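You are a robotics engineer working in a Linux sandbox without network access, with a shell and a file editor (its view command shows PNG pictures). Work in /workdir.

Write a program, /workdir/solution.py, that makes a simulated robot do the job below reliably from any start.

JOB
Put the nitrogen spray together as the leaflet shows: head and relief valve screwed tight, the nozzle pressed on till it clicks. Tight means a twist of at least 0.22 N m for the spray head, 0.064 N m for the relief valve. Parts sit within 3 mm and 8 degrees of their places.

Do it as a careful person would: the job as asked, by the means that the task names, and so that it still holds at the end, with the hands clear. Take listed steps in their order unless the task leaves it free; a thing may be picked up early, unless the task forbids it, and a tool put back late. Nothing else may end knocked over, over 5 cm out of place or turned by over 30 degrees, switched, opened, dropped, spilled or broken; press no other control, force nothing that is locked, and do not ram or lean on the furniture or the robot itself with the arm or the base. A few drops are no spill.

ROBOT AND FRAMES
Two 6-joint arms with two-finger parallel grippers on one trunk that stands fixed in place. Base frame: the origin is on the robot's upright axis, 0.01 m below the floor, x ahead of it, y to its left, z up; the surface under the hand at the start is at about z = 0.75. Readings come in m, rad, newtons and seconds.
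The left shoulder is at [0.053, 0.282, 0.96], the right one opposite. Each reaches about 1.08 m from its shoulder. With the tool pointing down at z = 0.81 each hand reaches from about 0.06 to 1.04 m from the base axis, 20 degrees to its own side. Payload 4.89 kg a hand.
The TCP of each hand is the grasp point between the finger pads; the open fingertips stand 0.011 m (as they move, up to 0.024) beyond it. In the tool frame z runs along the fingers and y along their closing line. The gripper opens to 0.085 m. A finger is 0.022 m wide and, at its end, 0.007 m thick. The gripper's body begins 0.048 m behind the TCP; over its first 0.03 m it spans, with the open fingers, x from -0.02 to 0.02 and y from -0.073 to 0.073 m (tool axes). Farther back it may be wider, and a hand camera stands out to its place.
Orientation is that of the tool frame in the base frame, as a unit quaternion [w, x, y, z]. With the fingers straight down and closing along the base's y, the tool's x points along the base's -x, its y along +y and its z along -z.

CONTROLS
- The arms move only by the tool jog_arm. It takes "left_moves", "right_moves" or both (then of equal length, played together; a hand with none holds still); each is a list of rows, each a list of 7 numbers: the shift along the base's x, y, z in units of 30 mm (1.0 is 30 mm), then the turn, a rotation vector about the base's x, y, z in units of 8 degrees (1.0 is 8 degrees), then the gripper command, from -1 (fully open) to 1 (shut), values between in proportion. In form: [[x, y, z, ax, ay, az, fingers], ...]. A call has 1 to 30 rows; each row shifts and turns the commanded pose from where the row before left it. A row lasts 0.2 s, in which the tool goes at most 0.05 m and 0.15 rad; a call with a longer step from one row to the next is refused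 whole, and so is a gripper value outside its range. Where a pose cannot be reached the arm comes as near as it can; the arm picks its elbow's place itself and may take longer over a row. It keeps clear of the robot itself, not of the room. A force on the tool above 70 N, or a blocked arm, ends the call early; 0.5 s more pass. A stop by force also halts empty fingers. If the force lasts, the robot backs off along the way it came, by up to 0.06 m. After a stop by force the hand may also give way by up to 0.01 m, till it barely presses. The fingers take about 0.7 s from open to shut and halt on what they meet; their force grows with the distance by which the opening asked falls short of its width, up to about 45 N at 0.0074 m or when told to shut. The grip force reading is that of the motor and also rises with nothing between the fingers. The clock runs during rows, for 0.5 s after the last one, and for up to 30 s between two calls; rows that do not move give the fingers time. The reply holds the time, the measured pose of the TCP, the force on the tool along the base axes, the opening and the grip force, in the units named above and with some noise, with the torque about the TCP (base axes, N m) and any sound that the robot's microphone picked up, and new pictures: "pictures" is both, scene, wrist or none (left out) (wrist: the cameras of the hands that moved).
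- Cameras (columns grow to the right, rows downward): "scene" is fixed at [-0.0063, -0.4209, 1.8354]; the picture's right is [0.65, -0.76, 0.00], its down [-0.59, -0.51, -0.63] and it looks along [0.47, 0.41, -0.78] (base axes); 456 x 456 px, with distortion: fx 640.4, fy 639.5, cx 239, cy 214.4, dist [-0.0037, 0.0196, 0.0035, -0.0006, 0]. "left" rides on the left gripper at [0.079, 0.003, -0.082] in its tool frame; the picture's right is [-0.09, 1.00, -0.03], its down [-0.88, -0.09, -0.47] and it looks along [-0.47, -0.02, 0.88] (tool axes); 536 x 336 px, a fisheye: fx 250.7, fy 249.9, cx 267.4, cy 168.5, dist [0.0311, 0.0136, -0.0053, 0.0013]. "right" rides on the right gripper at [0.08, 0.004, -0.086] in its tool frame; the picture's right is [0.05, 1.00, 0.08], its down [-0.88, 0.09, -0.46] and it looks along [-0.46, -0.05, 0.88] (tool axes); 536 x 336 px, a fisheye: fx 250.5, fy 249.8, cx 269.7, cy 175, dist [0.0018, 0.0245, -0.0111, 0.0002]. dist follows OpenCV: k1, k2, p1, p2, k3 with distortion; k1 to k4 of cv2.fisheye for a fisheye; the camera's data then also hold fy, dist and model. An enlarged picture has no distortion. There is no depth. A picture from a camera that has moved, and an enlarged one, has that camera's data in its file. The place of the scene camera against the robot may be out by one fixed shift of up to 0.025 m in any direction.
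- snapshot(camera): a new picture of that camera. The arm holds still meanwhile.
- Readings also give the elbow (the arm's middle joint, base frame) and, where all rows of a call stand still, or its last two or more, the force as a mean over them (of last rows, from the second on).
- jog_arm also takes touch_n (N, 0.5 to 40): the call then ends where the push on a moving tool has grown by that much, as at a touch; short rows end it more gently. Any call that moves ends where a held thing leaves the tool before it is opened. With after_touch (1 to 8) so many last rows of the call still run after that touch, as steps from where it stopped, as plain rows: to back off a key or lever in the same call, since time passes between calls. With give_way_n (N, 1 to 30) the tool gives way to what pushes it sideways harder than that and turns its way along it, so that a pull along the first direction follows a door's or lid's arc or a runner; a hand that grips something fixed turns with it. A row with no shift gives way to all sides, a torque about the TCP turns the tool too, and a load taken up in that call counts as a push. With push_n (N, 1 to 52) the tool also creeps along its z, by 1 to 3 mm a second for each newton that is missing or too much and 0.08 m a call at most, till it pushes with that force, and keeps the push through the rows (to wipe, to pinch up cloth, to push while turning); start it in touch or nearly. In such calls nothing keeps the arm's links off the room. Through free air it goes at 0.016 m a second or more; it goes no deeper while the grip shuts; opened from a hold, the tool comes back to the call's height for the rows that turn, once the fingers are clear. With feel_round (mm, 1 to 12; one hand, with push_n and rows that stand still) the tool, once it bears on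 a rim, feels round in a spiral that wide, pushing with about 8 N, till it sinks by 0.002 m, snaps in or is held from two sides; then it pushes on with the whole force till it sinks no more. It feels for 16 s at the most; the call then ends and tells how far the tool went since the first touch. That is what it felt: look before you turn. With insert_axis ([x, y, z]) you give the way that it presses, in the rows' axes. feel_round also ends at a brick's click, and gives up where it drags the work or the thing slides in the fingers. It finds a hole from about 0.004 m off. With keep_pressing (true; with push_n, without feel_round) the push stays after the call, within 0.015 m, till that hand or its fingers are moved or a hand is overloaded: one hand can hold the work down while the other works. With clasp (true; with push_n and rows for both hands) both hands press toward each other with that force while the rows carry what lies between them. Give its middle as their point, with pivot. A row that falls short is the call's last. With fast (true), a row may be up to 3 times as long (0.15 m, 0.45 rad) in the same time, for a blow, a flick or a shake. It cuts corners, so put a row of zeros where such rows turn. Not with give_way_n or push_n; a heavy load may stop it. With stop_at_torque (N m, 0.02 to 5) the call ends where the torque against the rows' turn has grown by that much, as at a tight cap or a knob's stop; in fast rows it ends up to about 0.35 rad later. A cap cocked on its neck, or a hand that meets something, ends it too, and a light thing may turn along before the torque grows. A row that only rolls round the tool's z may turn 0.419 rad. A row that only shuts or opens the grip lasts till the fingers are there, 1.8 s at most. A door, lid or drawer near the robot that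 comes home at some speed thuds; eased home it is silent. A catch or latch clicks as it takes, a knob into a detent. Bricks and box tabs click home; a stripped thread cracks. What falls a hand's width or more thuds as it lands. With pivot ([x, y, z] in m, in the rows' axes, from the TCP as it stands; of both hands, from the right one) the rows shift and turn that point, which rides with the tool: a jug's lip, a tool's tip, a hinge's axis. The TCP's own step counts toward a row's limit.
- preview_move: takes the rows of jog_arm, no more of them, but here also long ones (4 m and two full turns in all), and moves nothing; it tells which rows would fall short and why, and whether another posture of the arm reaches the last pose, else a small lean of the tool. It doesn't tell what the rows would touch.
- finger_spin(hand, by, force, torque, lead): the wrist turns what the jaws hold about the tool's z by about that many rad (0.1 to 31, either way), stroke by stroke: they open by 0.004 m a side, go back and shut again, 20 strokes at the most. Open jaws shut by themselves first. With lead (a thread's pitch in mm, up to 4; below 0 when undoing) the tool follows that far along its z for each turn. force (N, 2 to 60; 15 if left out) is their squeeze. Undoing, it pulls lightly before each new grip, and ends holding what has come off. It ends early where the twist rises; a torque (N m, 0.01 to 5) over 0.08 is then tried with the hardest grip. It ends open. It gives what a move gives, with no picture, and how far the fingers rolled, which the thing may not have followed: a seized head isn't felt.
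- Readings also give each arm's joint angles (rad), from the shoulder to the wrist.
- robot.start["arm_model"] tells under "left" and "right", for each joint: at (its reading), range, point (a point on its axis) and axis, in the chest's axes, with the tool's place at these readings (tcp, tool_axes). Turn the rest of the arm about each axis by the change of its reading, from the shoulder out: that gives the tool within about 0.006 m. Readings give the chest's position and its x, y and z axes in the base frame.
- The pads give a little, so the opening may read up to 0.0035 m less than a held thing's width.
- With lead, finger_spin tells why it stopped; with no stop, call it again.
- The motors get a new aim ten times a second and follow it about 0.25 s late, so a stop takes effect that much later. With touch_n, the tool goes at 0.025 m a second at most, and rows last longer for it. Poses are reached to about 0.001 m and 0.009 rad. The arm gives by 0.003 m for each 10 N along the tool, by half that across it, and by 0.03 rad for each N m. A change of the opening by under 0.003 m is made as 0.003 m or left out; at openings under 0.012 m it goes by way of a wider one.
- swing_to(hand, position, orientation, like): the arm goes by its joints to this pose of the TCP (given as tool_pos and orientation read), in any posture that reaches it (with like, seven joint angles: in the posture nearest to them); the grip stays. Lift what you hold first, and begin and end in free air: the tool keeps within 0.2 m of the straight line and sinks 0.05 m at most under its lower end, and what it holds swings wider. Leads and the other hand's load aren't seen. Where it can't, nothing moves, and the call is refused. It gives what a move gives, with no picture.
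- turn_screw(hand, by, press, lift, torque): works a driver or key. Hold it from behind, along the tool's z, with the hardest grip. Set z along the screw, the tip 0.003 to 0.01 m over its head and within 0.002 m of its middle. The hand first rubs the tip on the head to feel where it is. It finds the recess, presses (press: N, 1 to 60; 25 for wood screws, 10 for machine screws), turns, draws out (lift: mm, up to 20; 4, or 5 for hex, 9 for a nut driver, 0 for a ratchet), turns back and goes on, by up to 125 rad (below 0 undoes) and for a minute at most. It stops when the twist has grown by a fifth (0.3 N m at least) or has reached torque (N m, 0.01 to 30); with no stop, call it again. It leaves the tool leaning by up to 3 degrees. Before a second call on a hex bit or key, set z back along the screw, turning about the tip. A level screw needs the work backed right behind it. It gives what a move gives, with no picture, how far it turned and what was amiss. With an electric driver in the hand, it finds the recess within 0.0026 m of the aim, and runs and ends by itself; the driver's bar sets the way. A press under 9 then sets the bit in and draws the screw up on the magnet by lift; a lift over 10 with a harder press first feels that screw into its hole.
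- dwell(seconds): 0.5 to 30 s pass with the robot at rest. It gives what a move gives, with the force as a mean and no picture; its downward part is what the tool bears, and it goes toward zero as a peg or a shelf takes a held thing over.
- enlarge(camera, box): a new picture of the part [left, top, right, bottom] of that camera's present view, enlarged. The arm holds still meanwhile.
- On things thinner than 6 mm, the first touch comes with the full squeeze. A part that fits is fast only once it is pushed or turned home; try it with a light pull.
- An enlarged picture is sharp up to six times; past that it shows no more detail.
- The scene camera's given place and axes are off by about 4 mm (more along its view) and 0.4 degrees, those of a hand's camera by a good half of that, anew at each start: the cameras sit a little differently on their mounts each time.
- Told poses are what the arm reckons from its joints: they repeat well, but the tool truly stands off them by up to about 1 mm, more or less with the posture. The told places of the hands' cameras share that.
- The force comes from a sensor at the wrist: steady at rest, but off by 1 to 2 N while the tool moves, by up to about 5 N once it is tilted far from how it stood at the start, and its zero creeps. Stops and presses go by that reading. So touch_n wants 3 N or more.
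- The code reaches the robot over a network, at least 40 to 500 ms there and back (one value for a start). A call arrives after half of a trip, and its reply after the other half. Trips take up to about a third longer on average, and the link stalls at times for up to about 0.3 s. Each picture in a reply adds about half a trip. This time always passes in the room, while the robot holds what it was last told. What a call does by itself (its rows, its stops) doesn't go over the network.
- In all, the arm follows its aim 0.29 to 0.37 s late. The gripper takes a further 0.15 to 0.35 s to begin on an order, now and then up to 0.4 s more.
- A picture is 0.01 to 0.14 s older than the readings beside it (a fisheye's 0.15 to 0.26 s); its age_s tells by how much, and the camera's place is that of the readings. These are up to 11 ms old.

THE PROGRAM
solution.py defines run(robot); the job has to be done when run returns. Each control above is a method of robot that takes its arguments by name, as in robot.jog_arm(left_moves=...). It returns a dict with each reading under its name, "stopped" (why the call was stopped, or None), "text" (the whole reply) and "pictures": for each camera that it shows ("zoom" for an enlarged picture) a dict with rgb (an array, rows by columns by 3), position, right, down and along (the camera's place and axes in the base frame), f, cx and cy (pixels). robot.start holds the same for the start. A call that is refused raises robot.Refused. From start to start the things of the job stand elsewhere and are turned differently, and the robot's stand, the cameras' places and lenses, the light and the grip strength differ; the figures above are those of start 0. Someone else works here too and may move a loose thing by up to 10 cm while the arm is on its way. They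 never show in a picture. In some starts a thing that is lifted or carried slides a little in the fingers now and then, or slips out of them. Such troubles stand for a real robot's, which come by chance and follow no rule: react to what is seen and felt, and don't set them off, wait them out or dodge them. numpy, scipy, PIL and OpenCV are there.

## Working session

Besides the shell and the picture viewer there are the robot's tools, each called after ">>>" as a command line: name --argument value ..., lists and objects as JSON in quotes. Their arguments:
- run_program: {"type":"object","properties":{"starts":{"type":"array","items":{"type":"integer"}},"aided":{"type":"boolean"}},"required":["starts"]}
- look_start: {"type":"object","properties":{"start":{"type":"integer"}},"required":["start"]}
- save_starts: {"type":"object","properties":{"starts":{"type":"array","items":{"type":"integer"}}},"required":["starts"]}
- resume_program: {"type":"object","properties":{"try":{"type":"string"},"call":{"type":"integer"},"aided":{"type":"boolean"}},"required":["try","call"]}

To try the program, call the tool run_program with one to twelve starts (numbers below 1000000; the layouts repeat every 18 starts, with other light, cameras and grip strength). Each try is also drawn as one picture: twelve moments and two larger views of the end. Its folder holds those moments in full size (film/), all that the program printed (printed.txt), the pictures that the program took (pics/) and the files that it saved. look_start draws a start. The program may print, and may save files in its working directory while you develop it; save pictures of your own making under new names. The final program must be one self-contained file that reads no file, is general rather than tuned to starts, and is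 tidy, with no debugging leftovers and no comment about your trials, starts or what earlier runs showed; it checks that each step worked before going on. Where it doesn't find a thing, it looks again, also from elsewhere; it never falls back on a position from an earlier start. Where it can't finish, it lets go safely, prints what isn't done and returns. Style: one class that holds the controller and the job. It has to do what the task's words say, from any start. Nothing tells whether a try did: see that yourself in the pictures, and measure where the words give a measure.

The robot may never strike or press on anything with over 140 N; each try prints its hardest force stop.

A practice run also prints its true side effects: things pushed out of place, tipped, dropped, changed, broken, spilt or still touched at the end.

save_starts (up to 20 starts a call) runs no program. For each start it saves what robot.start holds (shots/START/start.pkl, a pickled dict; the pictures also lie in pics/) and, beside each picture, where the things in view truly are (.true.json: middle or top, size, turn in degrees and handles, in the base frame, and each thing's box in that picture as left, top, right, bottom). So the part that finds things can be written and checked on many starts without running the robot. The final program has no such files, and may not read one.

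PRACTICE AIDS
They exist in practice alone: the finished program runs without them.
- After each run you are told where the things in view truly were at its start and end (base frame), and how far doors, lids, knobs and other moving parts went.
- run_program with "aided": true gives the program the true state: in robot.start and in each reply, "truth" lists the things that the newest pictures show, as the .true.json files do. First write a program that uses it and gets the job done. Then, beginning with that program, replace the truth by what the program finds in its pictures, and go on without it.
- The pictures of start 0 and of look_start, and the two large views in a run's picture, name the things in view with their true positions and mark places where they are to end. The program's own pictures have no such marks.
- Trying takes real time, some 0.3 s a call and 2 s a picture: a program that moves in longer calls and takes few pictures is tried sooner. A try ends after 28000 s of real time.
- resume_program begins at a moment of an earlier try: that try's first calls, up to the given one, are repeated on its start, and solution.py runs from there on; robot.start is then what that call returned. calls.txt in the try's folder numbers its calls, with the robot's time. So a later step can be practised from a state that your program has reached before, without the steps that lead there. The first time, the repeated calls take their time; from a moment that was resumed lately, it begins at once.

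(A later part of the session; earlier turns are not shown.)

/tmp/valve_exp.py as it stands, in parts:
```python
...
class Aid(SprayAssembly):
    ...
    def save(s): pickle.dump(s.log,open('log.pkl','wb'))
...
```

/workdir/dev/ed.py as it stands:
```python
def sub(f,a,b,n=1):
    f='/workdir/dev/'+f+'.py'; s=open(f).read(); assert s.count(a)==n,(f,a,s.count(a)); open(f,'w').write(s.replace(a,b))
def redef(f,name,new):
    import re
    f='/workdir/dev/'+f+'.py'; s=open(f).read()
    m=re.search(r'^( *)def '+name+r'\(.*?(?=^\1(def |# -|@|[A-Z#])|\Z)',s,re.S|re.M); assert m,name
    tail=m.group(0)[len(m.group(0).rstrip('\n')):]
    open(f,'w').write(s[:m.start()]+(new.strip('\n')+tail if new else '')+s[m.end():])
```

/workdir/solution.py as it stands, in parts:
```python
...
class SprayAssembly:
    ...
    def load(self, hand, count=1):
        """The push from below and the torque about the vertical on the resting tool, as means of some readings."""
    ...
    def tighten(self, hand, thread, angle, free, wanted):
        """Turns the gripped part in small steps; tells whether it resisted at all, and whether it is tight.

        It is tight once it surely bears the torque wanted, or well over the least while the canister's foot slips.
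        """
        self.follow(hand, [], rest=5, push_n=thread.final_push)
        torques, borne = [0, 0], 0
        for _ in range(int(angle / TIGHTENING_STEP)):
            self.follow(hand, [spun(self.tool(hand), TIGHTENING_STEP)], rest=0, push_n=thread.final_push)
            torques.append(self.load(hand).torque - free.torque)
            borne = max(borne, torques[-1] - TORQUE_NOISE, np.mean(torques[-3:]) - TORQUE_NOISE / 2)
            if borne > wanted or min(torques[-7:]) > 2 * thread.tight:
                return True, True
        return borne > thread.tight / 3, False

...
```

```bash
cd /workdir; for s in 65 50 52 78; do echo == $s; grep -v 'no route' runs/064_start$s/log.txt | grep -A60 'MOUNTED head' | grep 'track\|run \|tighten\|TRUE\|MOUNTED' | sed 's/ F \[/ F[/; s/T \[.*//' | cut -c6-150 | head -32; done
```

```text
== 65
 545s MOUNTED head [0.0 0.0 -0.9] cpu 15
 550s    24_track [0.54, 0.58] [-0.0 0.5] 0.5deg (83.0, 0)
 575s   run right False 270 of 270 z 170.1 [0.5 0.3 -1.9] F[0.0, -0.1, 14.8] 
 584s    25_track [0.53, 0.68] [1.1 -0.0] -0.5deg (81.0, 0)
 605s   run right False 180 of 180 z 167.5 [0.5 0.2 -1.5] F[-1.8, -0.2, 15.2] 
 614s    26_track [0.6, 0.67] [0.4 -0.2] -0.3deg (81.0, 0)
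 634s   run right False 179 of 180 z 165.8 [1.0 0.6 -1.3] F[-1.0, 0.0, 15.0] 
 643s    27_track [0.53, 0.69] [0.9 -0.6] -0.5deg (80.0, 0)
 661s   run right True 177 of 180 z 165.3 [0.6 -0.3 -1.5] F[-0.2, -0.9, 0.2] 
 669s    28_track [0.64, 0.67] [0.8 -0.4] -0.2deg (81.0, 0)
 688s   tighten (True, True) zero 0.018 6 44 45 68 74 72 84 80 12deg F[-4.9, 2.6, 49.6] [1.9 2.7 -2.9]
 707s   TRUE canister [0.746, -0.094, 0.801] yaw 71.0 tilt 0 [0.741, 0.861]| head [0.75, -0.092, 0.878] yaw -71.0 tilt 0 [0.85, 0.906]|
 856s MOUNTED valve [0.0 0.1 0.4] cpu 19
 861s    37_track [0.61, 0.67] [0.5 -0.0] 0.0deg (71.0, 0)
 888s   run right False 330 of 330 z 189.4 [0.6 0.9 -0.9] F[0.3, 0.0, 7.8] 
 902s    38_track [0.67, 0.69] [0.1 1.1] -1.9deg (69.0, 0)
 930s   run right False 330 of 330 z 188.9 [0.3 0.2 -1.2] F[0.5, 0.4, 8.7] 
 944s    39_track [0.67, 0.69] [0.2 0.2] -0.5deg (69.0, 0)
 976s   run right False 325 of 325 z 188.1 [1.0 1.2 -1.2] F[0.6, 0.8, 8.3] 
 990s    40_track [0.67, 0.7] [0.1 1.2] -3.3deg (65.0, 0)
1014s   run right True 255 of 325 z 187.0 [0.7 1.0 -0.9] F[0.5, 0.2, 0.0] 
1025s    41_track [0.67, 0.68] [0.9 0.4] -1.3deg (64.0, 0)
1047s   tighten (np.True_, False) zero 0.000 -1 4 4 6 5 4 7 7 9 10 10 9 10 24deg F[0.4, 0.3, 11.0] [0.5 -0.4 -0.7]
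1053s    42_track [0.68, 0.71] [-0.4 0.7] -2.1deg (62.0, 0)
1070s   tighten (True, True) zero 0.012 1 8 8 8 10 13 10 15 14deg F[-1.2, -0.6, 11.1] [0.9 0.5 -0.5]
1086s   TRUE canister [0.745, -0.089, 0.801] yaw 59.0 tilt 0 [0.741, 0.861]| head [0.75, -0.088, 0.878] yaw -84.0 tilt 0 [0.85, 0.906]| valve [0.
1202s MOUNTED nozzle [-0.0 0.4 -1.7] cpu 23
1207s    50_track [0.69, 0.73] [0.0 -0.3] 0.0deg (59.0, 0)
1239s   TRUE canister [0.746, -0.089, 0.801] yaw 60.0 tilt 0 [0.741, 0.861]| head [0.751, -0.088, 0.878] yaw -83.0 tilt 0 [0.85, 0.906]| nozzle [
== 50
 404s MOUNTED head [0.0 0.0 -0.1] cpu 14
 411s    22_track [0.59, 0.66] [0.2 -0.1] -0.6deg (-81.0, 0)
 432s   run right False 190 of 190 z 172.5 [-0.3 -0.5 -1.3] F[-1.1, 0.6, 13.5] 
 441s    23_track [0.47, 0.54] [0.4 0.6] 0.3deg (-82.0, 0)
 460s   run right False 180 of 180 z 171.2 [0.2 -0.1 -1.3] F[-1.7, -0.8, 14.1] 
 469s    24_track [0.61, 0.67] [0.7 0.3] 0.1deg (-82.0, 0)
 486s   run right False 180 of 180 z 169.4 [0.7 0.1 -1.4] F[-1.0, -0.7, 14.2] 
 496s    25_track [0.54, 0.59] [0.4 0.5] 0.1deg (-83.0, 0)
 514s   run right False 180 of 180 z 168.3 [0.8 0.4 -1.1] F[-0.4, 0.7, 14.6] 
 523s    26_track [0.65, 0.69] [0.4 0.3] 0.1deg (-84.0, 0)
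 535s   run right True 80 of 180 z 167.1 [0.4 -0.5 -0.4] F[1.2, -0.8, 1.3] 
 543s    27_track [0.49, 0.61] [0.1 0.2] 0.1deg (-83.0, 0)
 565s   tighten (True, True) zero 0.005 2 30 44 52 52 84 88 96 12deg F[-4.2, -2.1, 50.0] [1.1 0.5 -2.2]
 581s   TRUE canister [0.775, -0.107, 0.806] yaw -89.0 tilt 0 [0.75, 0.862]| head [0.777, -0.111, 0.878] yaw -153.0 tilt 0 [0.852, 0.904]|
 645s MOUNTED valve [0.0 0.0 -0.1] cpu 16
 657s    33_track [0.71, 0.76] [-0.0 0.1] -0.1deg (-89.0, 0)
 683s   run right False 330 of 330 z 191.1 [0.2 0.7 -1.2] F[-1.0, -0.4, 7.7] 
 696s    34_track [0.66, 0.71] [-0.0 0.4] -0.5deg (-90.0, 0)
 724s   run right False 331 of 330 z 190.4 [0.5 0.2 -1.2] F[0.3, -0.1, 7.3] 
 738s    35_track [0.67, 0.73] [0.4 0.8] -0.4deg (-90.0, 0)
 761s   run right False 324 of 325 z 189.5 [0.6 -0.5 -1.2] F[-1.0, 0.1, 7.5] 
 775s    36_track [0.66, 0.73] [0.4 0.8] -0.6deg (-91.0, 0)
 786s   run right True 103 of 325 z 188.8 [0.6 -0.2 -0.4] F[0.0, 0.0, 1.1] 
 791s    37_track [0.66, 0.71] [0.4 -0.6] 0.6deg (-90.0, 0)
 814s   tighten (np.True_, False) zero 0.007 0 4 7 4 3 5 7 9 7 8 10 12 9 23deg F[-1.4, -0.4, 11.3] [0.9 0.8 -0.5]
 819s    38_track [0.68, 0.72] [0.2 1.9] -4.6deg (-95.0, 0)
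 842s   tighten (True, True) zero 0.010 -1 8 8 10 10 8 4 4 3 7 7 8 14 24deg F[0.6, -1.1, 12.0] [0.7 0.2 -1.0]
 857s   TRUE canister [0.776, -0.101, 0.806] yaw -99.0 tilt 0 [0.75, 0.862]| head [0.778, -0.106, 0.878] yaw -163.0 tilt 0 [0.852, 0.904]| valve 
 980s MOUNTED nozzle [1.1 0.7 -0.9] cpu 19
 989s    45_track [0.54, 0.63] [-0.1 -0.1] -0.4deg (-98.0, 0)
1021s   TRUE canister [0.777, -0.101, 0.806] yaw -97.0 tilt 0 [0.75, 0.862]| head [0.779, -0.105, 0.878] yaw -161.0 tilt 0 [0.852, 0.904]| nozzle
1032s    47_track [0.65, 0.7] [-0.5 0.3] -0.1deg (-97.0, 0)
== 52
 408s MOUNTED head [0.0 0.0 -1.8] cpu 14
 415s    20_track [0.65, 0.72] [-0.2 0.3] -0.1deg (-76.0, 0)
 434s   run right False 215 of 215 z 169.9 [0.1 -0.2 -1.4] F[-2.0, -1.1, 13.5] 
 444s    21_track [0.51, 0.58] [0.3 0.5] -0.7deg (-76.0, 0)
 462s   run right False 180 of 180 z 169.4 [-0.6 -0.3 -1.3] F[-1.5, -0.5, 14.0] 
 472s    22_track [0.62, 0.66] [0.3 0.1] 0.3deg (-77.0, 0)
 492s   run right False 180 of 180 z 168.0 [0.3 0.3 -1.3] F[-1.0, -0.3, 14.1] 
 502s    23_track [0.48, 0.55] [0.3 0.6] -0.2deg (-78.0, 0)
 516s   run right True 118 of 180 z 167.1 [0.2 -0.1 -0.8] F[1.0, -0.1, 0.6] 
 524s    24_track [0.51, 0.56] [0.9 -0.4] 0.5deg (-76.0, 0)
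 542s   tighten (True, True) zero 0.005 -8 42 64 76 96 6deg F[-6.2, -2.8, 50.4] [0.8 0.6 -3.4]
 560s   TRUE canister [0.745, -0.039, 0.805] yaw -80.0 tilt 0 [0.748, 0.861]| head [0.745, -0.034, 0.877] yaw 0.0 tilt 0 [0.851, 0.903]|
 640s MOUNTED valve [0.2 -0.2 -0.1] cpu 16
 651s    31_track [0.69, 0.74] [0.3 -0.2] -0.2deg (-80.0, 0)
 680s   run right False 325 of 325 z 190.4 [-0.2 0.6 -1.1] F[0.2, 1.0, 7.7] 
 694s    32_track [0.61, 0.69] [0.1 0.4] -0.3deg (-80.0, 0)
 728s   run right False 324 of 325 z 190.0 [-0.1 -0.4 -1.1] F[-1.3, -0.7, 7.6] 
 742s    33_track [0.6, 0.7] [0.3 0.1] -0.5deg (-81.0, 0)
 774s   run right False 330 of 330 z 187.9 [0.0 0.3 -1.1] F[-0.4, 0.4, 8.2] 
 788s    34_track [0.6, 0.67] [0.4 0.1] -0.4deg (-81.0, 0)
 806s   run right True 148 of 325 z 187.6 [-0.2 -0.3 -0.5] F[0.1, -0.9, 0.8] 
 813s    35_track [0.61, 0.7] [0.8 0.3] 0.9deg (-80.0, 0)
 847s   tighten (np.True_, False) zero 0.010 -1 6 5 8 8 8 5 8 4 6 9 8 10 24deg F[-1.1, 1.3, 10.9] [1.1 0.7 -1.2]
 852s    36_track [0.62, 0.7] [0.6 -0.1] -1.8deg (-82.0, 0)
 879s   tighten (np.True_, False) zero 0.003 -0 9 10 6 10 6 8 3 5 10 11 8 11 24deg F[0.9, 0.1, 10.3] [0.4 0.0 -1.3]
 884s    37_track [0.62, 0.71] [0.5 -0.4] -2.1deg (-84.0, 0)
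 899s   tighten (True, True) zero 0.010 0 11 14 4deg F[-1.7, -0.7, 9.3] [0.3 0.2 -0.1]
 915s   TRUE canister [0.748, -0.039, 0.805] yaw -84.0 tilt 0 [0.748, 0.861]| head [0.748, -0.034, 0.877] yaw -5.0 tilt 0 [0.851, 0.903]| valve [
1177s MOUNTED nozzle [0.1 0.1 -0.7] cpu 27
1186s    50_track [0.6, 0.69] [-0.0 -0.3] 0.4deg (-85.0, 0)
== 78
 475s MOUNTED head [0.0 0.0 -0.5] cpu 14
 481s    22_track [0.53, 0.63] [-0.9 -0.3] -0.0deg (-77.0, 0)
 505s   run left False 215 of 215 z 171.6 [0.8 -0.1 -1.7] F[0.3, 0.4, 15.1] 
 515s    23_track [0.51, 0.62] [-0.2 0.0] 0.4deg (-78.0, 0)
 541s   run left False 180 of 180 z 170.4 [0.7 -0.7 -1.2] F[2.4, -2.2, 14.7] 
 551s    24_track [0.55, 0.65] [-0.4 -0.1] -0.4deg (-78.0, 0)
 570s   run left False 185 of 185 z 169.6 [1.0 -0.4 -1.4] F[0.1, -1.3, 15.5] 
 579s    25_track [0.52, 0.65] [-1.0 1.1] 0.5deg (-76.0, 0)
 599s   run left False 175 of 175 z 168.2 [1.1 -1.0 -1.0] F[-0.3, 1.0, 15.3] 
 608s    26_track [0.55, 0.62] [-0.4 -0.3] -0.1deg (-76.0, 0)
 618s   run left True 25 of 185 z 167.7 [0.3 -0.1 -0.1] F[-0.3, -0.6, 0.2] 
 621s    27_track [0.57, 0.62] [-0.0 -0.2] 0.0deg (-75.0, 0)
 647s   tighten (np.True_, False) zero 0.007 -2 13 28 32 42 51 72 61 33 38 61 48 57 23deg F[4.0, 1.2, 51.0] [4.8 -1.9 -2.7]
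 658s    28_track [0.21, 0.3] [0.0 0.0] 0.0deg (-91.0, 0)
 672s MOUNTED head [0.0 0.0 -5.8] cpu 17
 681s    30_track [0.65, 0.72] [0.5 -0.8] 0.2deg (-91.0, 0)
 689s   run left True 0 of 315 z 166.2 [0.2 -0.1 0.0] F[-0.3, -0.5, 1.6] 
 692s    31_track [0.53, 0.58] [0.7 -0.6] 0.1deg (-90.0, 0)
 712s   tighten (True, True) zero -0.002 0 38 41 62 78 80 93 102 12deg F[-4.7, 1.1, 50.7] [2.0 -0.8 -2.2]
 729s   TRUE canister [0.698, 0.001, 0.81] yaw -99.0 tilt 0 [0.754, 0.866]| head [0.7, -0.003, 0.882] yaw -155.0 tilt 0 [0.856, 0.908]|
 805s MOUNTED valve [-0.2 0.2 -0.2] cpu 19
 818s    37_track [0.72, 0.74] [-1.1 0.4] -0.1deg (-97.0, 0)
 844s   run left False 330 of 330 z 190.9 [0.5 -0.2 -0.9] F[-1.9, 0.1, 7.5] 
 859s    38_track [0.73, 0.74] [0.0 -0.4] -0.3deg (-98.0, 0)
 883s   run left False 330 of 330 z 189.4 [0.3 -0.7 -1.2] F[-1.8, 0.4, 7.5] 
 898s    39_track [0.72, 0.74] [0.4 -0.6] -0.8deg (-99.0, 0)
 928s   run left False 330 of 330 z 188.2 [1.0 0.1 -1.2] F[0.7, -0.2, 7.5] 
 942s    40_track [0.73, 0.73] [0.6 0.6] -2.2deg (-101.0, 0)
 952s   run left True 27 of 325 z 188.1 [-0.1 -0.3 -0.1] F[-0.8, -0.5, 1.6] 
 956s    41_track [0.76, 0.77] [0.1 -0.2] 0.0deg (-101.0, 0)
 980s   tighten (np.True_, False) zero 0.008 -2 8 9 10 10 11 11 12 12 9 8 8 8 24deg F[-1.7, 0.8, 10.8] [0.9 -0.5 -0.9]
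 986s    42_track [0.75, 0.75] [0.3 0.1] -2.0deg (-103.0, 0)
```

```bash
cd /workdir/dev; cat > /tmp/e.py <<'E'
from ed import *
sub('m5','''            if borne > wanted or min(torques[-7:]) > 2 * thread.tight:
''','''            if borne > wanted or sum(torque > 2 * thread.tight for torque in torques) > 5:
''')
E
PYTHONPATH=. python3 /tmp/e.py; cd ..; cat dev/m[0-9].py > solution.py; python3 -m py_compile solution.py; python3 -m pyflakes solution.py 2>&1 | head; awk 'length>120' solution.py; wc solution.py; grep -n '^class\|open(\|pickle\|print(' solution.py; python3 - <<'E'
import re,ast
src=open('/workdir/solution.py').read(); t=ast.parse(src)
names=[n.name for n in ast.walk(t) if isinstance(n,ast.FunctionDef)]+[x.id for n in t.body if isinstance(n,ast.Assign) for g in n.targets for x in ast.walk(g) if isinstance(x,ast.Name)]
print([n for n in names if len(re.findall(r'\b'+n+r'\b',src))<2])
E
cp solution.py dev/final_065.py; mkdir -p dev/bak7; cp dev/m[0-9].py dev/bak7/
```

```text
python3.13: No module named pyflakes
 1742 11327 97426 solution.py
270:class SprayAssembly:
1735:                print(f"The {to_do.pop(0)} is in place.")
1737:            print(f"Stopped: {trouble}. Not done: {', '.join(to_do)}.")
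['run', '__init__']
```

>>> run_program --starts '[84,85,86,87,88,89,90,91,92,93,94,95]'

```text
start 84: the program ran to its end; ended at 1067 s after 462 calls; force stops 0; side effects: none; picture: runs/065_start84/film.png
truly, at the start (base frame, m): sealing ring middle [0.687, 0.194, 0.756], turned 82.0 degrees; dip tube middle [0.784, 0.05, 0.754], turned -131.0 degrees; spray head middle [0.725, -0.156, 0.772], turned -6.0 degrees; relief valve middle [0.585, 0.057, 0.749], turned 167.0 degrees; spray nozzle middle [0.536, -0.121, 0.742], turned 130.0 degrees; blue lead middle [0.637, -0.518, 0.741]; red lead middle [0.52, -0.44, 0.741]; spray canister middle [0.671, 0.057, 0.803], turned -102.0 degrees; red plug middle [0.521, -0.548, 0.745], turned 125.0 degrees; red plug middle [0.478, -0.539, 0.745], turned 115.0 degrees; blue plug middle [0.615, -0.617, 0.745], turned -24.0 degrees; blue plug middle [0.577, -0.611, 0.745], turned -1.0 degrees; nitrogen spray board middle [0.708, 0.05, 0.79], turned -102.0 degrees
truly, at the end (base frame, m): sealing ring middle [0.677, 0.051, 0.847], turned 45.0 degrees; dip tube middle [0.679, 0.05, 0.822], turned 55.0 degrees; spray head middle [0.675, 0.054, 0.876], turned 48.0 degrees; relief valve middle [0.667, 0.038, 0.904], turned 31.0 degrees; spray nozzle middle [0.699, 0.074, 0.916], turned 48.0 degrees; red plug middle [0.521, -0.548, 0.745], turned 125.0 degrees; blue plug middle [0.577, -0.611, 0.745], turned -1.0 degrees; red plug middle [0.478, -0.539, 0.745], turned 115.0 degrees; blue plug middle [0.615, -0.617, 0.745], turned -24.0 degrees; blue lead middle [0.637, -0.518, 0.741]; red lead middle [0.52, -0.44, 0.741]; yellow plug middle [0.735, 0.654, 0.745], turned -155.0 degrees
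The ring is in place.
The tube is in place.
The head is in place.
The valve is in place.
The nozzle is in place.

start 85: the program ran to its end; ended at 1251 s after 501 calls; force stops 0; side effects: none; picture: runs/065_start85/film.png
truly, at the start (base frame, m): sealing ring middle [0.802, -0.196, 0.767], turned -96.0 degrees; dip tube middle [0.691, -0.05, 0.766], turned 164.0 degrees; spray head middle [0.694, -0.132, 0.783], turned 161.0 degrees; relief valve middle [0.875, -0.143, 0.757], turned -29.0 degrees; spray nozzle middle [0.799, 0.035, 0.761], turned -57.0 degrees; nitrogen spray leaflet middle [0.487, -0.098, 0.881], turned 84.0 degrees; spray canister middle [0.795, -0.057, 0.815], turned 89.0 degrees; black lead middle [0.758, -0.569, 0.752]; nitrogen spray board middle [0.756, -0.057, 0.802], turned 89.0 degrees; black plug middle [0.694, -0.651, 0.756], turned -24.0 degrees
truly, at the end (base frame, m): sealing ring middle [0.799, -0.055, 0.86], turned -134.0 degrees; dip tube middle [0.799, -0.054, 0.834], turned -128.0 degrees; spray head middle [0.799, -0.049, 0.889], turned -6.0 degrees; relief valve middle [0.782, -0.053, 0.917], turned -134.0 degrees; spray nozzle middle [0.831, -0.058, 0.929], turned -6.0 degrees; blue plug middle [0.694, 0.546, 0.756], turned 58.0 degrees; black plug middle [0.694, -0.651, 0.756], turned -24.0 degrees; black lead middle [0.758, -0.569, 0.752]; blue plug middle [0.764, 0.608, 0.756], turned -144.0 degrees; blue lead middle [0.793, 0.495, 0.752]
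The ring is in place.
The tube is in place.
The head is in place.
The valve is in place.
The nozzle is in place.

start 86: the program ran to its end; ended at 1120 s after 433 calls; force stops 0; side effects: none; picture: runs/065_start86/film.png
truly, at the start (base frame, m): sealing ring middle [0.747, 0.026, 0.76], turned -97.0 degrees; dip tube middle [0.886, -0.048, 0.759], turned -4.0 degrees; spray head middle [0.824, 0.126, 0.776], turned 2.0 degrees; relief valve middle [0.791, -0.021, 0.758], turned 157.0 degrees; spray nozzle middle [0.679, -0.138, 0.747], turned -44.0 degrees; spray canister middle [0.772, -0.11, 0.806], turned -81.0 degrees; yellow lead middle [0.55, 0.434, 0.745]; black plug middle [0.666, 0.46, 0.749], turned -135.0 degrees; black lead middle [0.775, 0.427, 0.745]; nitrogen spray board middle [0.808, -0.104, 0.794], turned -81.0 degrees
truly, at the end (base frame, m): sealing ring middle [0.777, -0.106, 0.85], turned -104.0 degrees; dip tube middle [0.778, -0.107, 0.825], turned -6.0 degrees; spray head middle [0.781, -0.11, 0.878], turned -124.0 degrees; relief valve middle [0.787, -0.093, 0.905], turned 126.0 degrees; spray nozzle middle [0.76, -0.132, 0.917], turned -126.0 degrees; yellow plug middle [0.597, 0.529, 0.749], turned -50.0 degrees; yellow plug middle [0.632, 0.52, 0.749], turned -31.0 degrees; yellow lead middle [0.55, 0.434, 0.745]; black plug middle [0.666, 0.46, 0.749], turned -135.0 degrees; red lead middle [0.725, -0.601, 0.745]; black plug middle [0.747, 0.54, 0.749], turned 171.0 degrees; red plug middle [0.755, -0.694, 0.749], turned -136.0 degrees
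The ring is in place.
The tube is in place.
The head is in place.
The valve is in place.
The nozzle is in place.

start 87: the program ran to its end; ended at 1125 s after 441 calls; force stops 0; side effects: none; picture: runs/065_start87/film.png
truly, at the start (base frame, m): sealing ring middle [0.788, -0.126, 0.761], turned -98.0 degrees; dip tube middle [0.685, -0.033, 0.784], turned 70.0 degrees; spray head middle [0.675, 0.003, 0.777], turned 2.0 degrees; relief valve middle [0.819, 0.116, 0.759], turned 21.0 degrees; spray nozzle middle [0.878, -0.084, 0.748], turned 100.0 degrees; nitrogen spray leaflet middle [0.498, -0.065, 0.871], turned 95.0 degrees; spray canister middle [0.779, 0.012, 0.808], turned 89.0 degrees; nitrogen spray board middle [0.742, 0.013, 0.795], turned 89.0 degrees; black lead middle [0.725, -0.498, 0.747]
truly, at the end (base frame, m): sealing ring middle [0.782, 0.011, 0.852], turned -101.0 degrees; dip tube middle [0.783, 0.01, 0.827], turned -7.0 degrees; spray head middle [0.788, 0.01, 0.88], turned -85.0 degrees; relief valve middle [0.781, 0.027, 0.907], turned -89.0 degrees; spray nozzle middle [0.785, -0.021, 0.92], turned -87.0 degrees; blue plug middle [0.688, 0.615, 0.75], turned 10.0 degrees; black plug middle [0.718, -0.608, 0.75], turned -13.0 degrees; black lead middle [0.725, -0.498, 0.747]; black plug middle [0.741, -0.594, 0.75], turned -170.0 degrees; blue lead middle [0.764, 0.537, 0.747]; blue plug middle [0.767, 0.655, 0.75], turned -160.0 degrees; yellow plug middle [0.796, -0.62, 0.75], turned -6.0 degrees
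The ring is in place.
The tube is in place.
The head is in place.
The valve is in place.
The nozzle is in place.

start 88: the program ran to its end; ended at 862 s after 391 calls; force stops 0; side effects: none; picture: runs/065_start88/film.png
truly, at the start (base frame, m): sealing ring middle [0.699, 0.091, 0.758], turned -77.0 degrees; dip tube middle [0.828, 0.129, 0.757], turned -154.0 degrees; spray head middle [0.82, 0.003, 0.774], turned -17.0 degrees; relief valve middle [0.697, 0.182, 0.756], turned -114.0 degrees; spray nozzle middle [0.692, -0.184, 0.748], turned 110.0 degrees; yellow lead middle [0.557, 0.405, 0.743]; black lead middle [0.701, 0.492, 0.745]; spray canister middle [0.743, -0.041, 0.805], turned -76.0 degrees; yellow plug middle [0.559, 0.518, 0.747], turned 143.0 degrees; black plug middle [0.631, 0.535, 0.747], turned -102.0 degrees; yellow plug middle [0.509, 0.513, 0.747], turned 34.0 degrees; black plug middle [0.624, 0.575, 0.748], turned -12.0 degrees; nitrogen spray board middle [0.779, -0.032, 0.792], turned -76.0 degrees
truly, at the end (base frame, m): sealing ring middle [0.747, -0.043, 0.849], turned -98.0 degrees; dip tube middle [0.748, -0.044, 0.824], turned 40.0 degrees; spray head middle [0.748, -0.039, 0.877], turned -8.0 degrees; relief valve middle [0.731, -0.041, 0.905], turned 116.0 degrees; spray nozzle middle [0.78, -0.048, 0.916], turned -8.0 degrees; yellow plug middle [0.559, 0.518, 0.747], turned 143.0 degrees; yellow plug middle [0.509, 0.513, 0.747], turned 34.0 degrees; black plug middle [0.624, 0.575, 0.748], turned -12.0 degrees; black plug middle [0.631, 0.535, 0.747], turned -102.0 degrees; yellow lead middle [0.557, 0.405, 0.743]; black lead middle [0.701, 0.492, 0.745]; red lead middle [0.765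, -0.583, 0.743]
The ring is in place.
The tube is in place.
The head is in place.
The valve is in place.
The nozzle is in place.

start 89: the program ran to its end; ended at 1050 s after 452 calls; force stops 0; side effects: none; picture: runs/065_start89/film.png
truly, at the start (base frame, m): sealing ring middle [0.819, -0.188, 0.755], turned -96.0 degrees; dip tube middle [0.65, -0.173, 0.746], turned -44.0 degrees; spray head middle [0.71, 0.01, 0.772], turned -8.0 degrees; relief valve middle [0.915, 0.053, 0.746], turned -83.0 degrees; spray nozzle middle [0.781, 0.021, 0.749], turned 63.0 degrees; nitrogen spray leaflet middle [0.506, -0.07, 0.869], turned 87.0 degrees
truly, at the end (base frame, m): sealing ring middle [0.819, -0.042, 0.848], turned 151.0 degrees; dip tube middle [0.819, -0.041, 0.823], turned 154.0 degrees; spray head middle [0.823, -0.039, 0.877], turned -68.0 degrees; relief valve middle [0.812, -0.025, 0.906], turned -126.0 degrees; spray nozzle middle [0.831, -0.07, 0.918], turned -68.0 degrees; black plug middle [0.675, -0.667, 0.743], turned -46.0 degrees; black lead middle [0.745, -0.586, 0.74]; black plug middle [0.731, -0.693, 0.743], turned -35.0 degrees
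The ring is in place.
The tube is in place.
The head is in place.
The valve is in place.
The nozzle is in place.

start 90: the program ran to its end; ended at 1128 s after 481 calls; force stops 0; side effects: none; picture: runs/065_start90/film.png
truly, at the start (base frame, m): sealing ring middle [0.613, 0.172, 0.768], turned -94.0 degrees; dip tube middle [0.736, 0.024, 0.765], turned -65.0 degrees; spray head middle [0.711, -0.143, 0.785], turned 67.0 degrees; relief valve middle [0.562, -0.084, 0.766], turned -128.0 degrees; spray nozzle middle [0.539, -0.177, 0.762], turned -11.0 degrees; spray canister middle [0.61, 0.028, 0.818], turned -95.0 degrees; nitrogen spray board middle [0.649, 0.025, 0.804], turned -95.0 degrees; nitrogen spray leaflet middle [0.908, 0.057, 0.876], turned -97.0 degrees; red lead middle [0.518, -0.483, 0.753]; blue lead middle [0.59, -0.515, 0.753]
truly, at the end (base frame, m): sealing ring middle [0.615, 0.032, 0.864], turned -119.0 degrees; dip tube middle [0.615, 0.031, 0.838], turned 63.0 degrees; spray head middle [0.616, 0.026, 0.894], turned -171.0 degrees; relief valve middle [0.633, 0.034, 0.923], turned -142.0 degrees; spray nozzle middle [0.583, 0.025, 0.936], turned -171.0 degrees; red plug middle [0.535, -0.591, 0.756], turned 163.0 degrees; red plug middle [0.491, -0.588, 0.756], turned 154.0 degrees; blue lead middle [0.59, -0.515, 0.753]; blue plug middle [0.555, -0.633, 0.756], turned 8.0 degrees; yellow plug middle [0.554, 0.649, 0.756], turned 34.0 degrees; red lead middle [0.518, -0.483, 0.753]; yellow lead middle [0.64, 0.584, 0.756]; blue plug middle [0.674, -0.594, 0.756], turned 82.0 degrees; black lead middle [0.679, 0.562, 0.753]; yellow plug middle [0.592, 0.701, 0.756], turned 30.0 degrees; black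 plug middle [0.652, 0.672, 0.756], turned 179.0 degrees
The ring is in place.
The tube is in place.
The head is in place.
The valve is in place.
The nozzle is in place.

start 91: the program ran to its end; ended at 859 s after 395 calls; force stops 0; side effects: none; picture: runs/065_start91/film.png
truly, at the start (base frame, m): sealing ring middle [0.61, 0.147, 0.751], turned -96.0 degrees; dip tube middle [0.711, 0.182, 0.75], turned -170.0 degrees; spray head middle [0.738, -0.026, 0.767], turned -54.0 degrees; relief valve middle [0.516, 0.036, 0.742], turned 8.0 degrees; spray nozzle middle [0.661, -0.179, 0.745], turned 153.0 degrees; spray canister middle [0.624, 0.007, 0.798], turned -87.0 degrees; nitrogen spray board middle [0.662, 0.009, 0.785], turned -87.0 degrees; black lead middle [0.644, 0.521, 0.736]; yellow lead middle [0.563, 0.567, 0.736]; black plug middle [0.63, 0.618, 0.74], turned 145.0 degrees
truly, at the end (base frame, m): sealing ring middle [0.627, 0.005, 0.842], turned -131.0 degrees; dip tube middle [0.627, 0.003, 0.817], turned -39.0 degrees; spray head middle [0.629, 0.008, 0.871], turned -27.0 degrees; relief valve middle [0.612, 0.012, 0.899], turned 35.0 degrees; spray nozzle middle [0.655, -0.011, 0.911], turned -28.0 degrees; yellow lead middle [0.563, 0.567, 0.736]; red plug middle [0.565, -0.629, 0.74], turned 164.0 degrees; yellow plug middle [0.468, 0.626, 0.74], turned 49.0 degrees; black plug middle [0.63, 0.618, 0.74], turned 145.0 degrees; black lead middle [0.644, 0.521, 0.736]; red lead middle [0.466, -0.607, 0.736]; red plug middle [0.56, -0.67, 0.74], turned 125.0 degrees; black plug middle [0.649, 0.629, 0.74], turned 47.0 degrees; yellow plug middle [0.534, 0.689, 0.74], turned 16.0 degrees; blue plug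 middle [0.664, -0.614, 0.74], turned 44.0 degrees; blue lead middle [0.681, -0.508, 0.736]
The ring is in place.
The tube is in place.
The head is in place.
The valve is in place.
The nozzle is in place.

start 92: the program ran to its end; ended at 1180 s after 498 calls; force stops 0; side effects: none; picture: runs/065_start92/film.png
truly, at the start (base frame, m): sealing ring middle [0.76, -0.053, 0.764], turned 87.0 degrees; dip tube middle [0.591, -0.068, 0.759], turned 57.0 degrees; spray head middle [0.632, 0.172, 0.78], turned 5.0 degrees; relief valve middle [0.783, 0.358, 0.755], turned -14.0 degrees; spray nozzle middle [0.844, 0.189, 0.751], turned -120.0 degrees; nitrogen spray leaflet middle [0.448, 0.04, 0.87], turned 87.0 degrees; spray canister middle [0.74, 0.083, 0.811], turned 92.0 degrees; nitrogen spray board middle [0.703, 0.082, 0.798], turned 92.0 degrees
truly, at the end (base frame, m): sealing ring middle [0.741, 0.083, 0.855], turned 27.0 degrees; dip tube middle [0.742, 0.083, 0.83], turned -65.0 degrees; spray head middle [0.743, 0.087, 0.883], turned -8.0 degrees; relief valve middle [0.726, 0.085, 0.91], turned -58.0 degrees; spray nozzle middle [0.773, 0.079, 0.922], turned -6.0 degrees; blue lead middle [0.588, 0.58, 0.75]; blue plug middle [0.601, 0.684, 0.753], turned 132.0 degrees; blue plug middle [0.692, 0.644, 0.753], turned 142.0 degrees; black lead middle [0.704, -0.476, 0.75]; black plug middle [0.745, -0.58, 0.753], turned 8.0 degrees; red lead middle [0.767, 0.602, 0.75]; black plug middle [0.783, -0.541, 0.753], turned 7.0 degrees; red plug middle [0.74, 0.707, 0.753], turned -35.0 degrees; yellow lead middle [0.787, -0.467, 0.75]
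The ring is in place.
The tube is in place.
The head is in place.
The valve is in place.
The nozzle is in place.

start 93: the program ran to its end; ended at 1044 s after 463 calls; force stops 0; side effects: none; picture: runs/065_start93/film.png
truly, at the start (base frame, m): sealing ring middle [0.799, -0.15, 0.761], turned -81.0 degrees; dip tube middle [0.666, -0.051, 0.756], turned 89.0 degrees; spray head middle [0.724, 0.184, 0.778], turned -153.0 degrees; relief valve middle [0.816, 0.156, 0.759], turned 38.0 degrees; spray nozzle middle [0.812, 0.207, 0.755], turned -130.0 degrees; nitrogen spray leaflet middle [0.477, -0.071, 0.874], turned 94.0 degrees; spray canister middle [0.783, -0.005, 0.811], turned 94.0 degrees; nitrogen spray board middle [0.744, -0.007, 0.797], turned 94.0 degrees
truly, at the end (base frame, m): sealing ring middle [0.788, 0.002, 0.858], turned -116.0 degrees; dip tube middle [0.789, 0.0, 0.831], turned -142.0 degrees; spray head middle [0.79, -0.004, 0.888], turned -157.0 degrees; relief valve middle [0.805, 0.008, 0.917], turned -6.0 degrees; spray nozzle middle [0.758, -0.012, 0.93], turned -157.0 degrees; blue plug middle [0.7, 0.558, 0.749], turned 177.0 degrees; blue plug middle [0.752, 0.573, 0.749], turned -164.0 degrees; blue lead middle [0.724, 0.46, 0.745]; black plug middle [0.772, -0.571, 0.749], turned -8.0 degrees; red plug middle [0.767, 0.619, 0.749], turned -31.0 degrees
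The ring is in place.
The tube is in place.
The head is in place.
The valve is in place.
The nozzle is in place.

start 94: the program ran to its end; ended at 1320 s after 520 calls; force stops 0; side effects: none; picture: runs/065_start94/film.png
truly, at the start (base frame, m): sealing ring middle [0.82, -0.159, 0.755], turned 95.0 degrees; dip tube middle [0.636, 0.037, 0.754], turned 18.0 degrees; spray head middle [0.666, 0.147, 0.771], turned 159.0 degrees; relief valve middle [0.866, 0.072, 0.746], turned 170.0 degrees; spray nozzle middle [0.78, -0.109, 0.749], turned 30.0 degrees; nitrogen spray leaflet middle [0.461, -0.088, 0.87], turned 103.0 degrees; black lead middle [0.852, -0.542, 0.741]; spray canister middle [0.783, -0.028, 0.801], turned 101.0 degrees; nitrogen spray board middle [0.746, -0.036, 0.789], turned 101.0 degrees
truly, at the end (base frame, m): sealing ring middle [0.792, -0.023, 0.845], turned 85.0 degrees; dip tube middle [0.79, -0.023, 0.82], turned 173.0 degrees; spray head middle [0.787, -0.019, 0.873], turned 43.0 degrees; relief valve middle [0.778, -0.034, 0.9], turned -82.0 degrees; spray nozzle middle [0.813, -0.002, 0.912], turned 43.0 degrees; blue plug middle [0.605, 0.525, 0.744], turned -117.0 degrees; blue plug middle [0.64, 0.557, 0.744], turned -31.0 degrees; red plug middle [0.686, 0.587, 0.744], turned -33.0 degrees; blue lead middle [0.667, 0.446, 0.741]; red plug middle [0.729, 0.596, 0.744], turned -37.0 degrees; red lead middle [0.729, 0.488, 0.741]
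The ring is in place.
The tube is in place.
The head is in place.
The valve is in place.
The nozzle is in place.

start 95: the program ran to its end; ended at 1230 s after 508 calls; force stops 0; side effects: none; picture: runs/065_start95/film.png
truly, at the start (base frame, m): sealing ring middle [0.787, -0.023, 0.76], turned -77.0 degrees; dip tube middle [0.654, 0.0, 0.755], turned -82.0 degrees; spray head middle [0.618, 0.205, 0.776], turned -23.0 degrees; relief valve middle [0.745, 0.205, 0.758], turned -111.0 degrees; spray nozzle middle [0.871, 0.106, 0.746], turned -3.0 degrees; nitrogen spray leaflet middle [0.453, 0.094, 0.872], turned 88.0 degrees; black lead middle [0.771, -0.411, 0.745]; spray canister middle [0.763, 0.116, 0.808], turned 95.0 degrees; yellow lead middle [0.847, -0.401, 0.745]; nitrogen spray board middle [0.724, 0.113, 0.795], turned 95.0 degrees; black plug middle [0.757, -0.508, 0.749], turned 3.0 degrees
truly, at the end (base frame, m): sealing ring middle [0.768, 0.113, 0.853], turned -85.0 degrees; dip tube middle [0.767, 0.113, 0.827], turned 173.0 degrees; spray head middle [0.77, 0.109, 0.882], turned -137.0 degrees; relief valve middle [0.78, 0.124, 0.91], turned 3.0 degrees; spray nozzle middle [0.743, 0.091, 0.923], turned -139.0 degrees; blue lead middle [0.624, 0.615, 0.745]; blue plug middle [0.599, 0.737, 0.749], turned -23.0 degrees; blue plug middle [0.701, 0.695, 0.749], turned 164.0 degrees; black plug middle [0.757, -0.508, 0.749], turned 3.0 degrees; black plug middle [0.784, -0.521, 0.749], turned -11.0 degrees; red lead middle [0.767, 0.636, 0.745]
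The ring is in place.
The tube is in place.
The head is in place.
The valve is in place.
The nozzle is in place.
```

```bash
cd /workdir; cmp solution.py dev/final_065.py && cmp solution.py runs/065_start84/solution.py && echo "solution.py is the tested build"; ls runs/065_start84/film | tail -4; head -5 runs/065_start84/calls.txt; grep -c . runs/065_start84/calls.txt; grep -il 'left the tool\|thud' runs/065_start*/calls.txt runs/065_start*/printed.txt
python3 - <<'E'
import glob,json,numpy as np
from PIL import Image, ImageDraw
ims=[]
for s in range(84,96):
    F=sorted(glob.glob(f'runs/065_start{s}/pics/*_zoom.json')); J=[json.load(open(f)) for f in F]
    hi=[k for k,j in enumerate(J) if j['position'][2]>1.17]
    groups=[g for g in np.split(hi,np.flatnonzero(np.diff(hi)>1)+1) if len(g)>=4]
    print(s,len(F),'wide searches at',[(int(g[0]),len(g)) for g in groups])
    for f in F[-2:]:
        im=Image.open(f[:-5]+'.png').convert('RGB').resize((260,260)); ImageDraw.Draw(im).text((3,3),str(s),fill=(255,255,0)); ims.append(im)
M=Image.new('RGB',(260*6,260*4))
for k,im in enumerate(ims): M.paste(im,(k%6*260,k//6*260))
M.save('view/a.png')
E={84:[(.677,.051,.847),(.679,.05,.822),(.675,.054,.876),(.667,.038,.904),(.699,.074,.916),48,48],
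85:[(.799,-.055,.86),(.799,-.054,.834),(.799,-.049,.889),(.782,-.053,.917),(.831,-.058,.929),-6,-6],
86:[(.777,-.106,.85),(.778,-.107,.825),(.781,-.11,.878),(.787,-.093,.905),(.76,-.132,.917),-124,-126],
87:[(.782,.011,.852),(.783,.01,.827),(.788,.01,.88),(.781,.027,.907),(.785,-.021,.92),-85,-87],
88:[(.747,-.043,.849),(.748,-.044,.824),(.748,-.039,.877),(.731,-.041,.905),(.78,-.048,.916),-8,-8],
89:[(.819,-.042,.848),(.819,-.041,.823),(.823,-.039,.877),(.812,-.025,.906),(.831,-.07,.918),-68,-68],
90:[(.615,.032,.864),(.615,.031,.838),(.616,.026,.894),(.633,.034,.923),(.583,.025,.936),-171,-171],
91:[(.627,.005,.842),(.627,.003,.817),(.629,.008,.871),(.612,.012,.899),(.655,-.011,.911),-27,-28],
92:[(.741,.083,.855),(.742,.083,.83),(.743,.087,.883),(.726,.085,.91),(.773,.079,.922),-8,-6],
93:[(.788,.002,.858),(.789,0,.831),(.79,-.004,.888),(.805,.008,.917),(.758,-.012,.93),-157,-157],
94:[(.792,-.023,.845),(.79,-.023,.82),(.787,-.019,.873),(.778,-.034,.9),(.813,-.002,.912),43,43],
95:[(.768,.113,.853),(.767,.113,.827),(.77,.109,.882),(.78,.124,.91),(.743,.091,.923),-137,-139]}
for s,(r,t,h,v,n,a,b) in E.items():
    c,si=np.cos(np.radians(a)),np.sin(np.radians(a)); R=np.array([[c,-si,0],[si,c,0],[0,0,1]]); o=np.array(h)-R@[0,.005,0]
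    print(s,*[(k,((np.array(p)-o)@R*1000).round().astype(int).tolist()) for k,p in zip(('ring','tube','valve','nozzle'),(r,t,v,n))],'dyaw',b-a)
E
```

```text
solution.py is the tested build
08_646s.png
09_811s.png
10_949s.png
11_1067s.png
1 1.6 s jog_arm
2 3.4 s jog_arm
3 3.6 s enlarge
4 4.0 s enlarge
5 6.8 s jog_arm
462
84 110 wide searches at [(0, 8), (57, 6)]
85 110 wide searches at [(0, 8)]
86 96 wide searches at [(0, 8)]
87 99 wide searches at [(0, 8)]
88 93 wide searches at [(0, 8)]
89 110 wide searches at [(0, 8)]
90 113 wide searches at [(0, 8), (89, 6)]
91 95 wide searches at [(0, 8)]
92 122 wide searches at [(0, 8), (97, 6)]
93 98 wide searches at [(0, 8)]
94 132 wide searches at [(0, 8), (78, 6), (111, 6)]
95 112 wide searches at [(0, 8)]
84 ('ring', [-1, 2, -29]) ('tube', [0, -1, -54]) ('valve', [-17, 0, 28]) ('nozzle', [31, 1, 40]) dyaw 0
85 ('ring', [1, -1, -29]) ('tube', [1, 0, -55]) ('valve', [-16, -1, 28]) ('nozzle', [33, -1, 40]) dyaw 0
86 ('ring', [-1, -1, -28]) ('tube', [-1, 1, -53]) ('valve', [-17, 0, 27]) ('nozzle', [30, 0, 39]) dyaw -2
87 ('ring', [-2, -1, -28]) ('tube', [0, 0, -53]) ('valve', [-18, 0, 27]) ('nozzle', [31, -1, 40]) dyaw -2
88 ('ring', [0, 1, -28]) ('tube', [1, 0, -53]) ('valve', [-17, 1, 28]) ('nozzle', [33, 1, 39]) dyaw 0
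89 ('ring', [1, 0, -29]) ('tube', [0, 1, -54]) ('valve', [-17, 0, 29]) ('nozzle', [32, 1, 41]) dyaw 0
90 ('ring', [0, -1, -30]) ('tube', [0, 0, -56]) ('valve', [-18, 0, 29]) ('nozzle', [33, 1, 42]) dyaw 0
91 ('ring', [0, 1, -29]) ('tube', [0, 0, -54]) ('valve', [-17, 1, 28]) ('nozzle', [32, 0, 40]) dyaw -1
92 ('ring', [-1, 1, -28]) ('tube', [0, 1, -53]) ('valve', [-17, 1, 27]) ('nozzle', [31, 1, 39]) dyaw 2
93 ('ring', [-1, -1, -30]) ('tube', [-1, 1, -57]) ('valve', [-18, 0, 29]) ('nozzle', [33, 0, 42]) dyaw 0
94 ('ring', [1, -1, -28]) ('tube', [-1, 0, -53]) ('valve', [-17, 0, 27]) ('nozzle', [31, 0, 39]) dyaw 0
95 ('ring', [-1, 1, -29]) ('tube', [-1, 0, -55]) ('valve', [-18, 1, 28]) ('nozzle', [32, 0, 41]) dyaw -2
```

View /workdir/view/a.png

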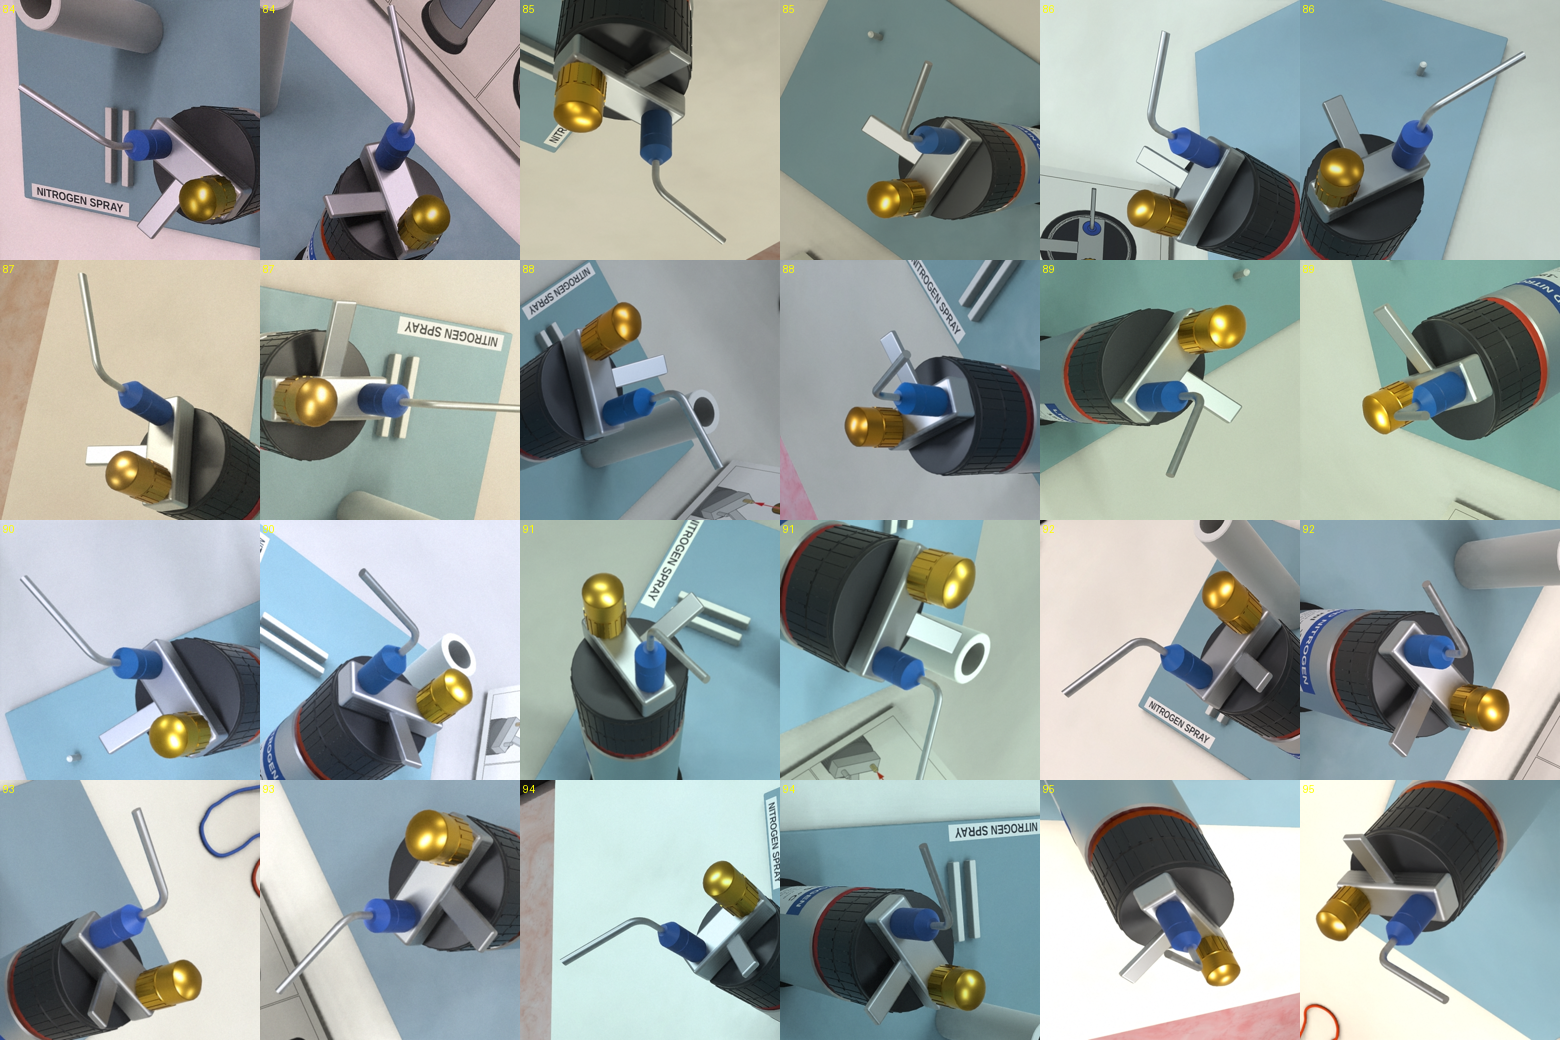

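```bash
cd /workdir && cmp solution.py dev/final_065.py && echo same && ls -d runs/065_* && for s in 84 90 92 94; do echo "== $s"; cat runs/065_start$s/printed.txt | tail -20; ls runs/065_start$s/pics | wc -l; done
```

```text
same
runs/065_start84
runs/065_start85
runs/065_start86
runs/065_start87
runs/065_start88
runs/065_start89
runs/065_start90
runs/065_start91
runs/065_start92
runs/065_start93
runs/065_start94
runs/065_start95
== 84
The ring is in place.
The tube is in place.
The head is in place.
The valve is in place.
The nozzle is in place.
226
== 90
The ring is in place.
The tube is in place.
The head is in place.
The valve is in place.
The nozzle is in place.
232
== 92
The ring is in place.
The tube is in place.
The head is in place.
The valve is in place.
The nozzle is in place.
250
== 94
The ring is in place.
The tube is in place.
The head is in place.
The valve is in place.
The nozzle is in place.
270
```

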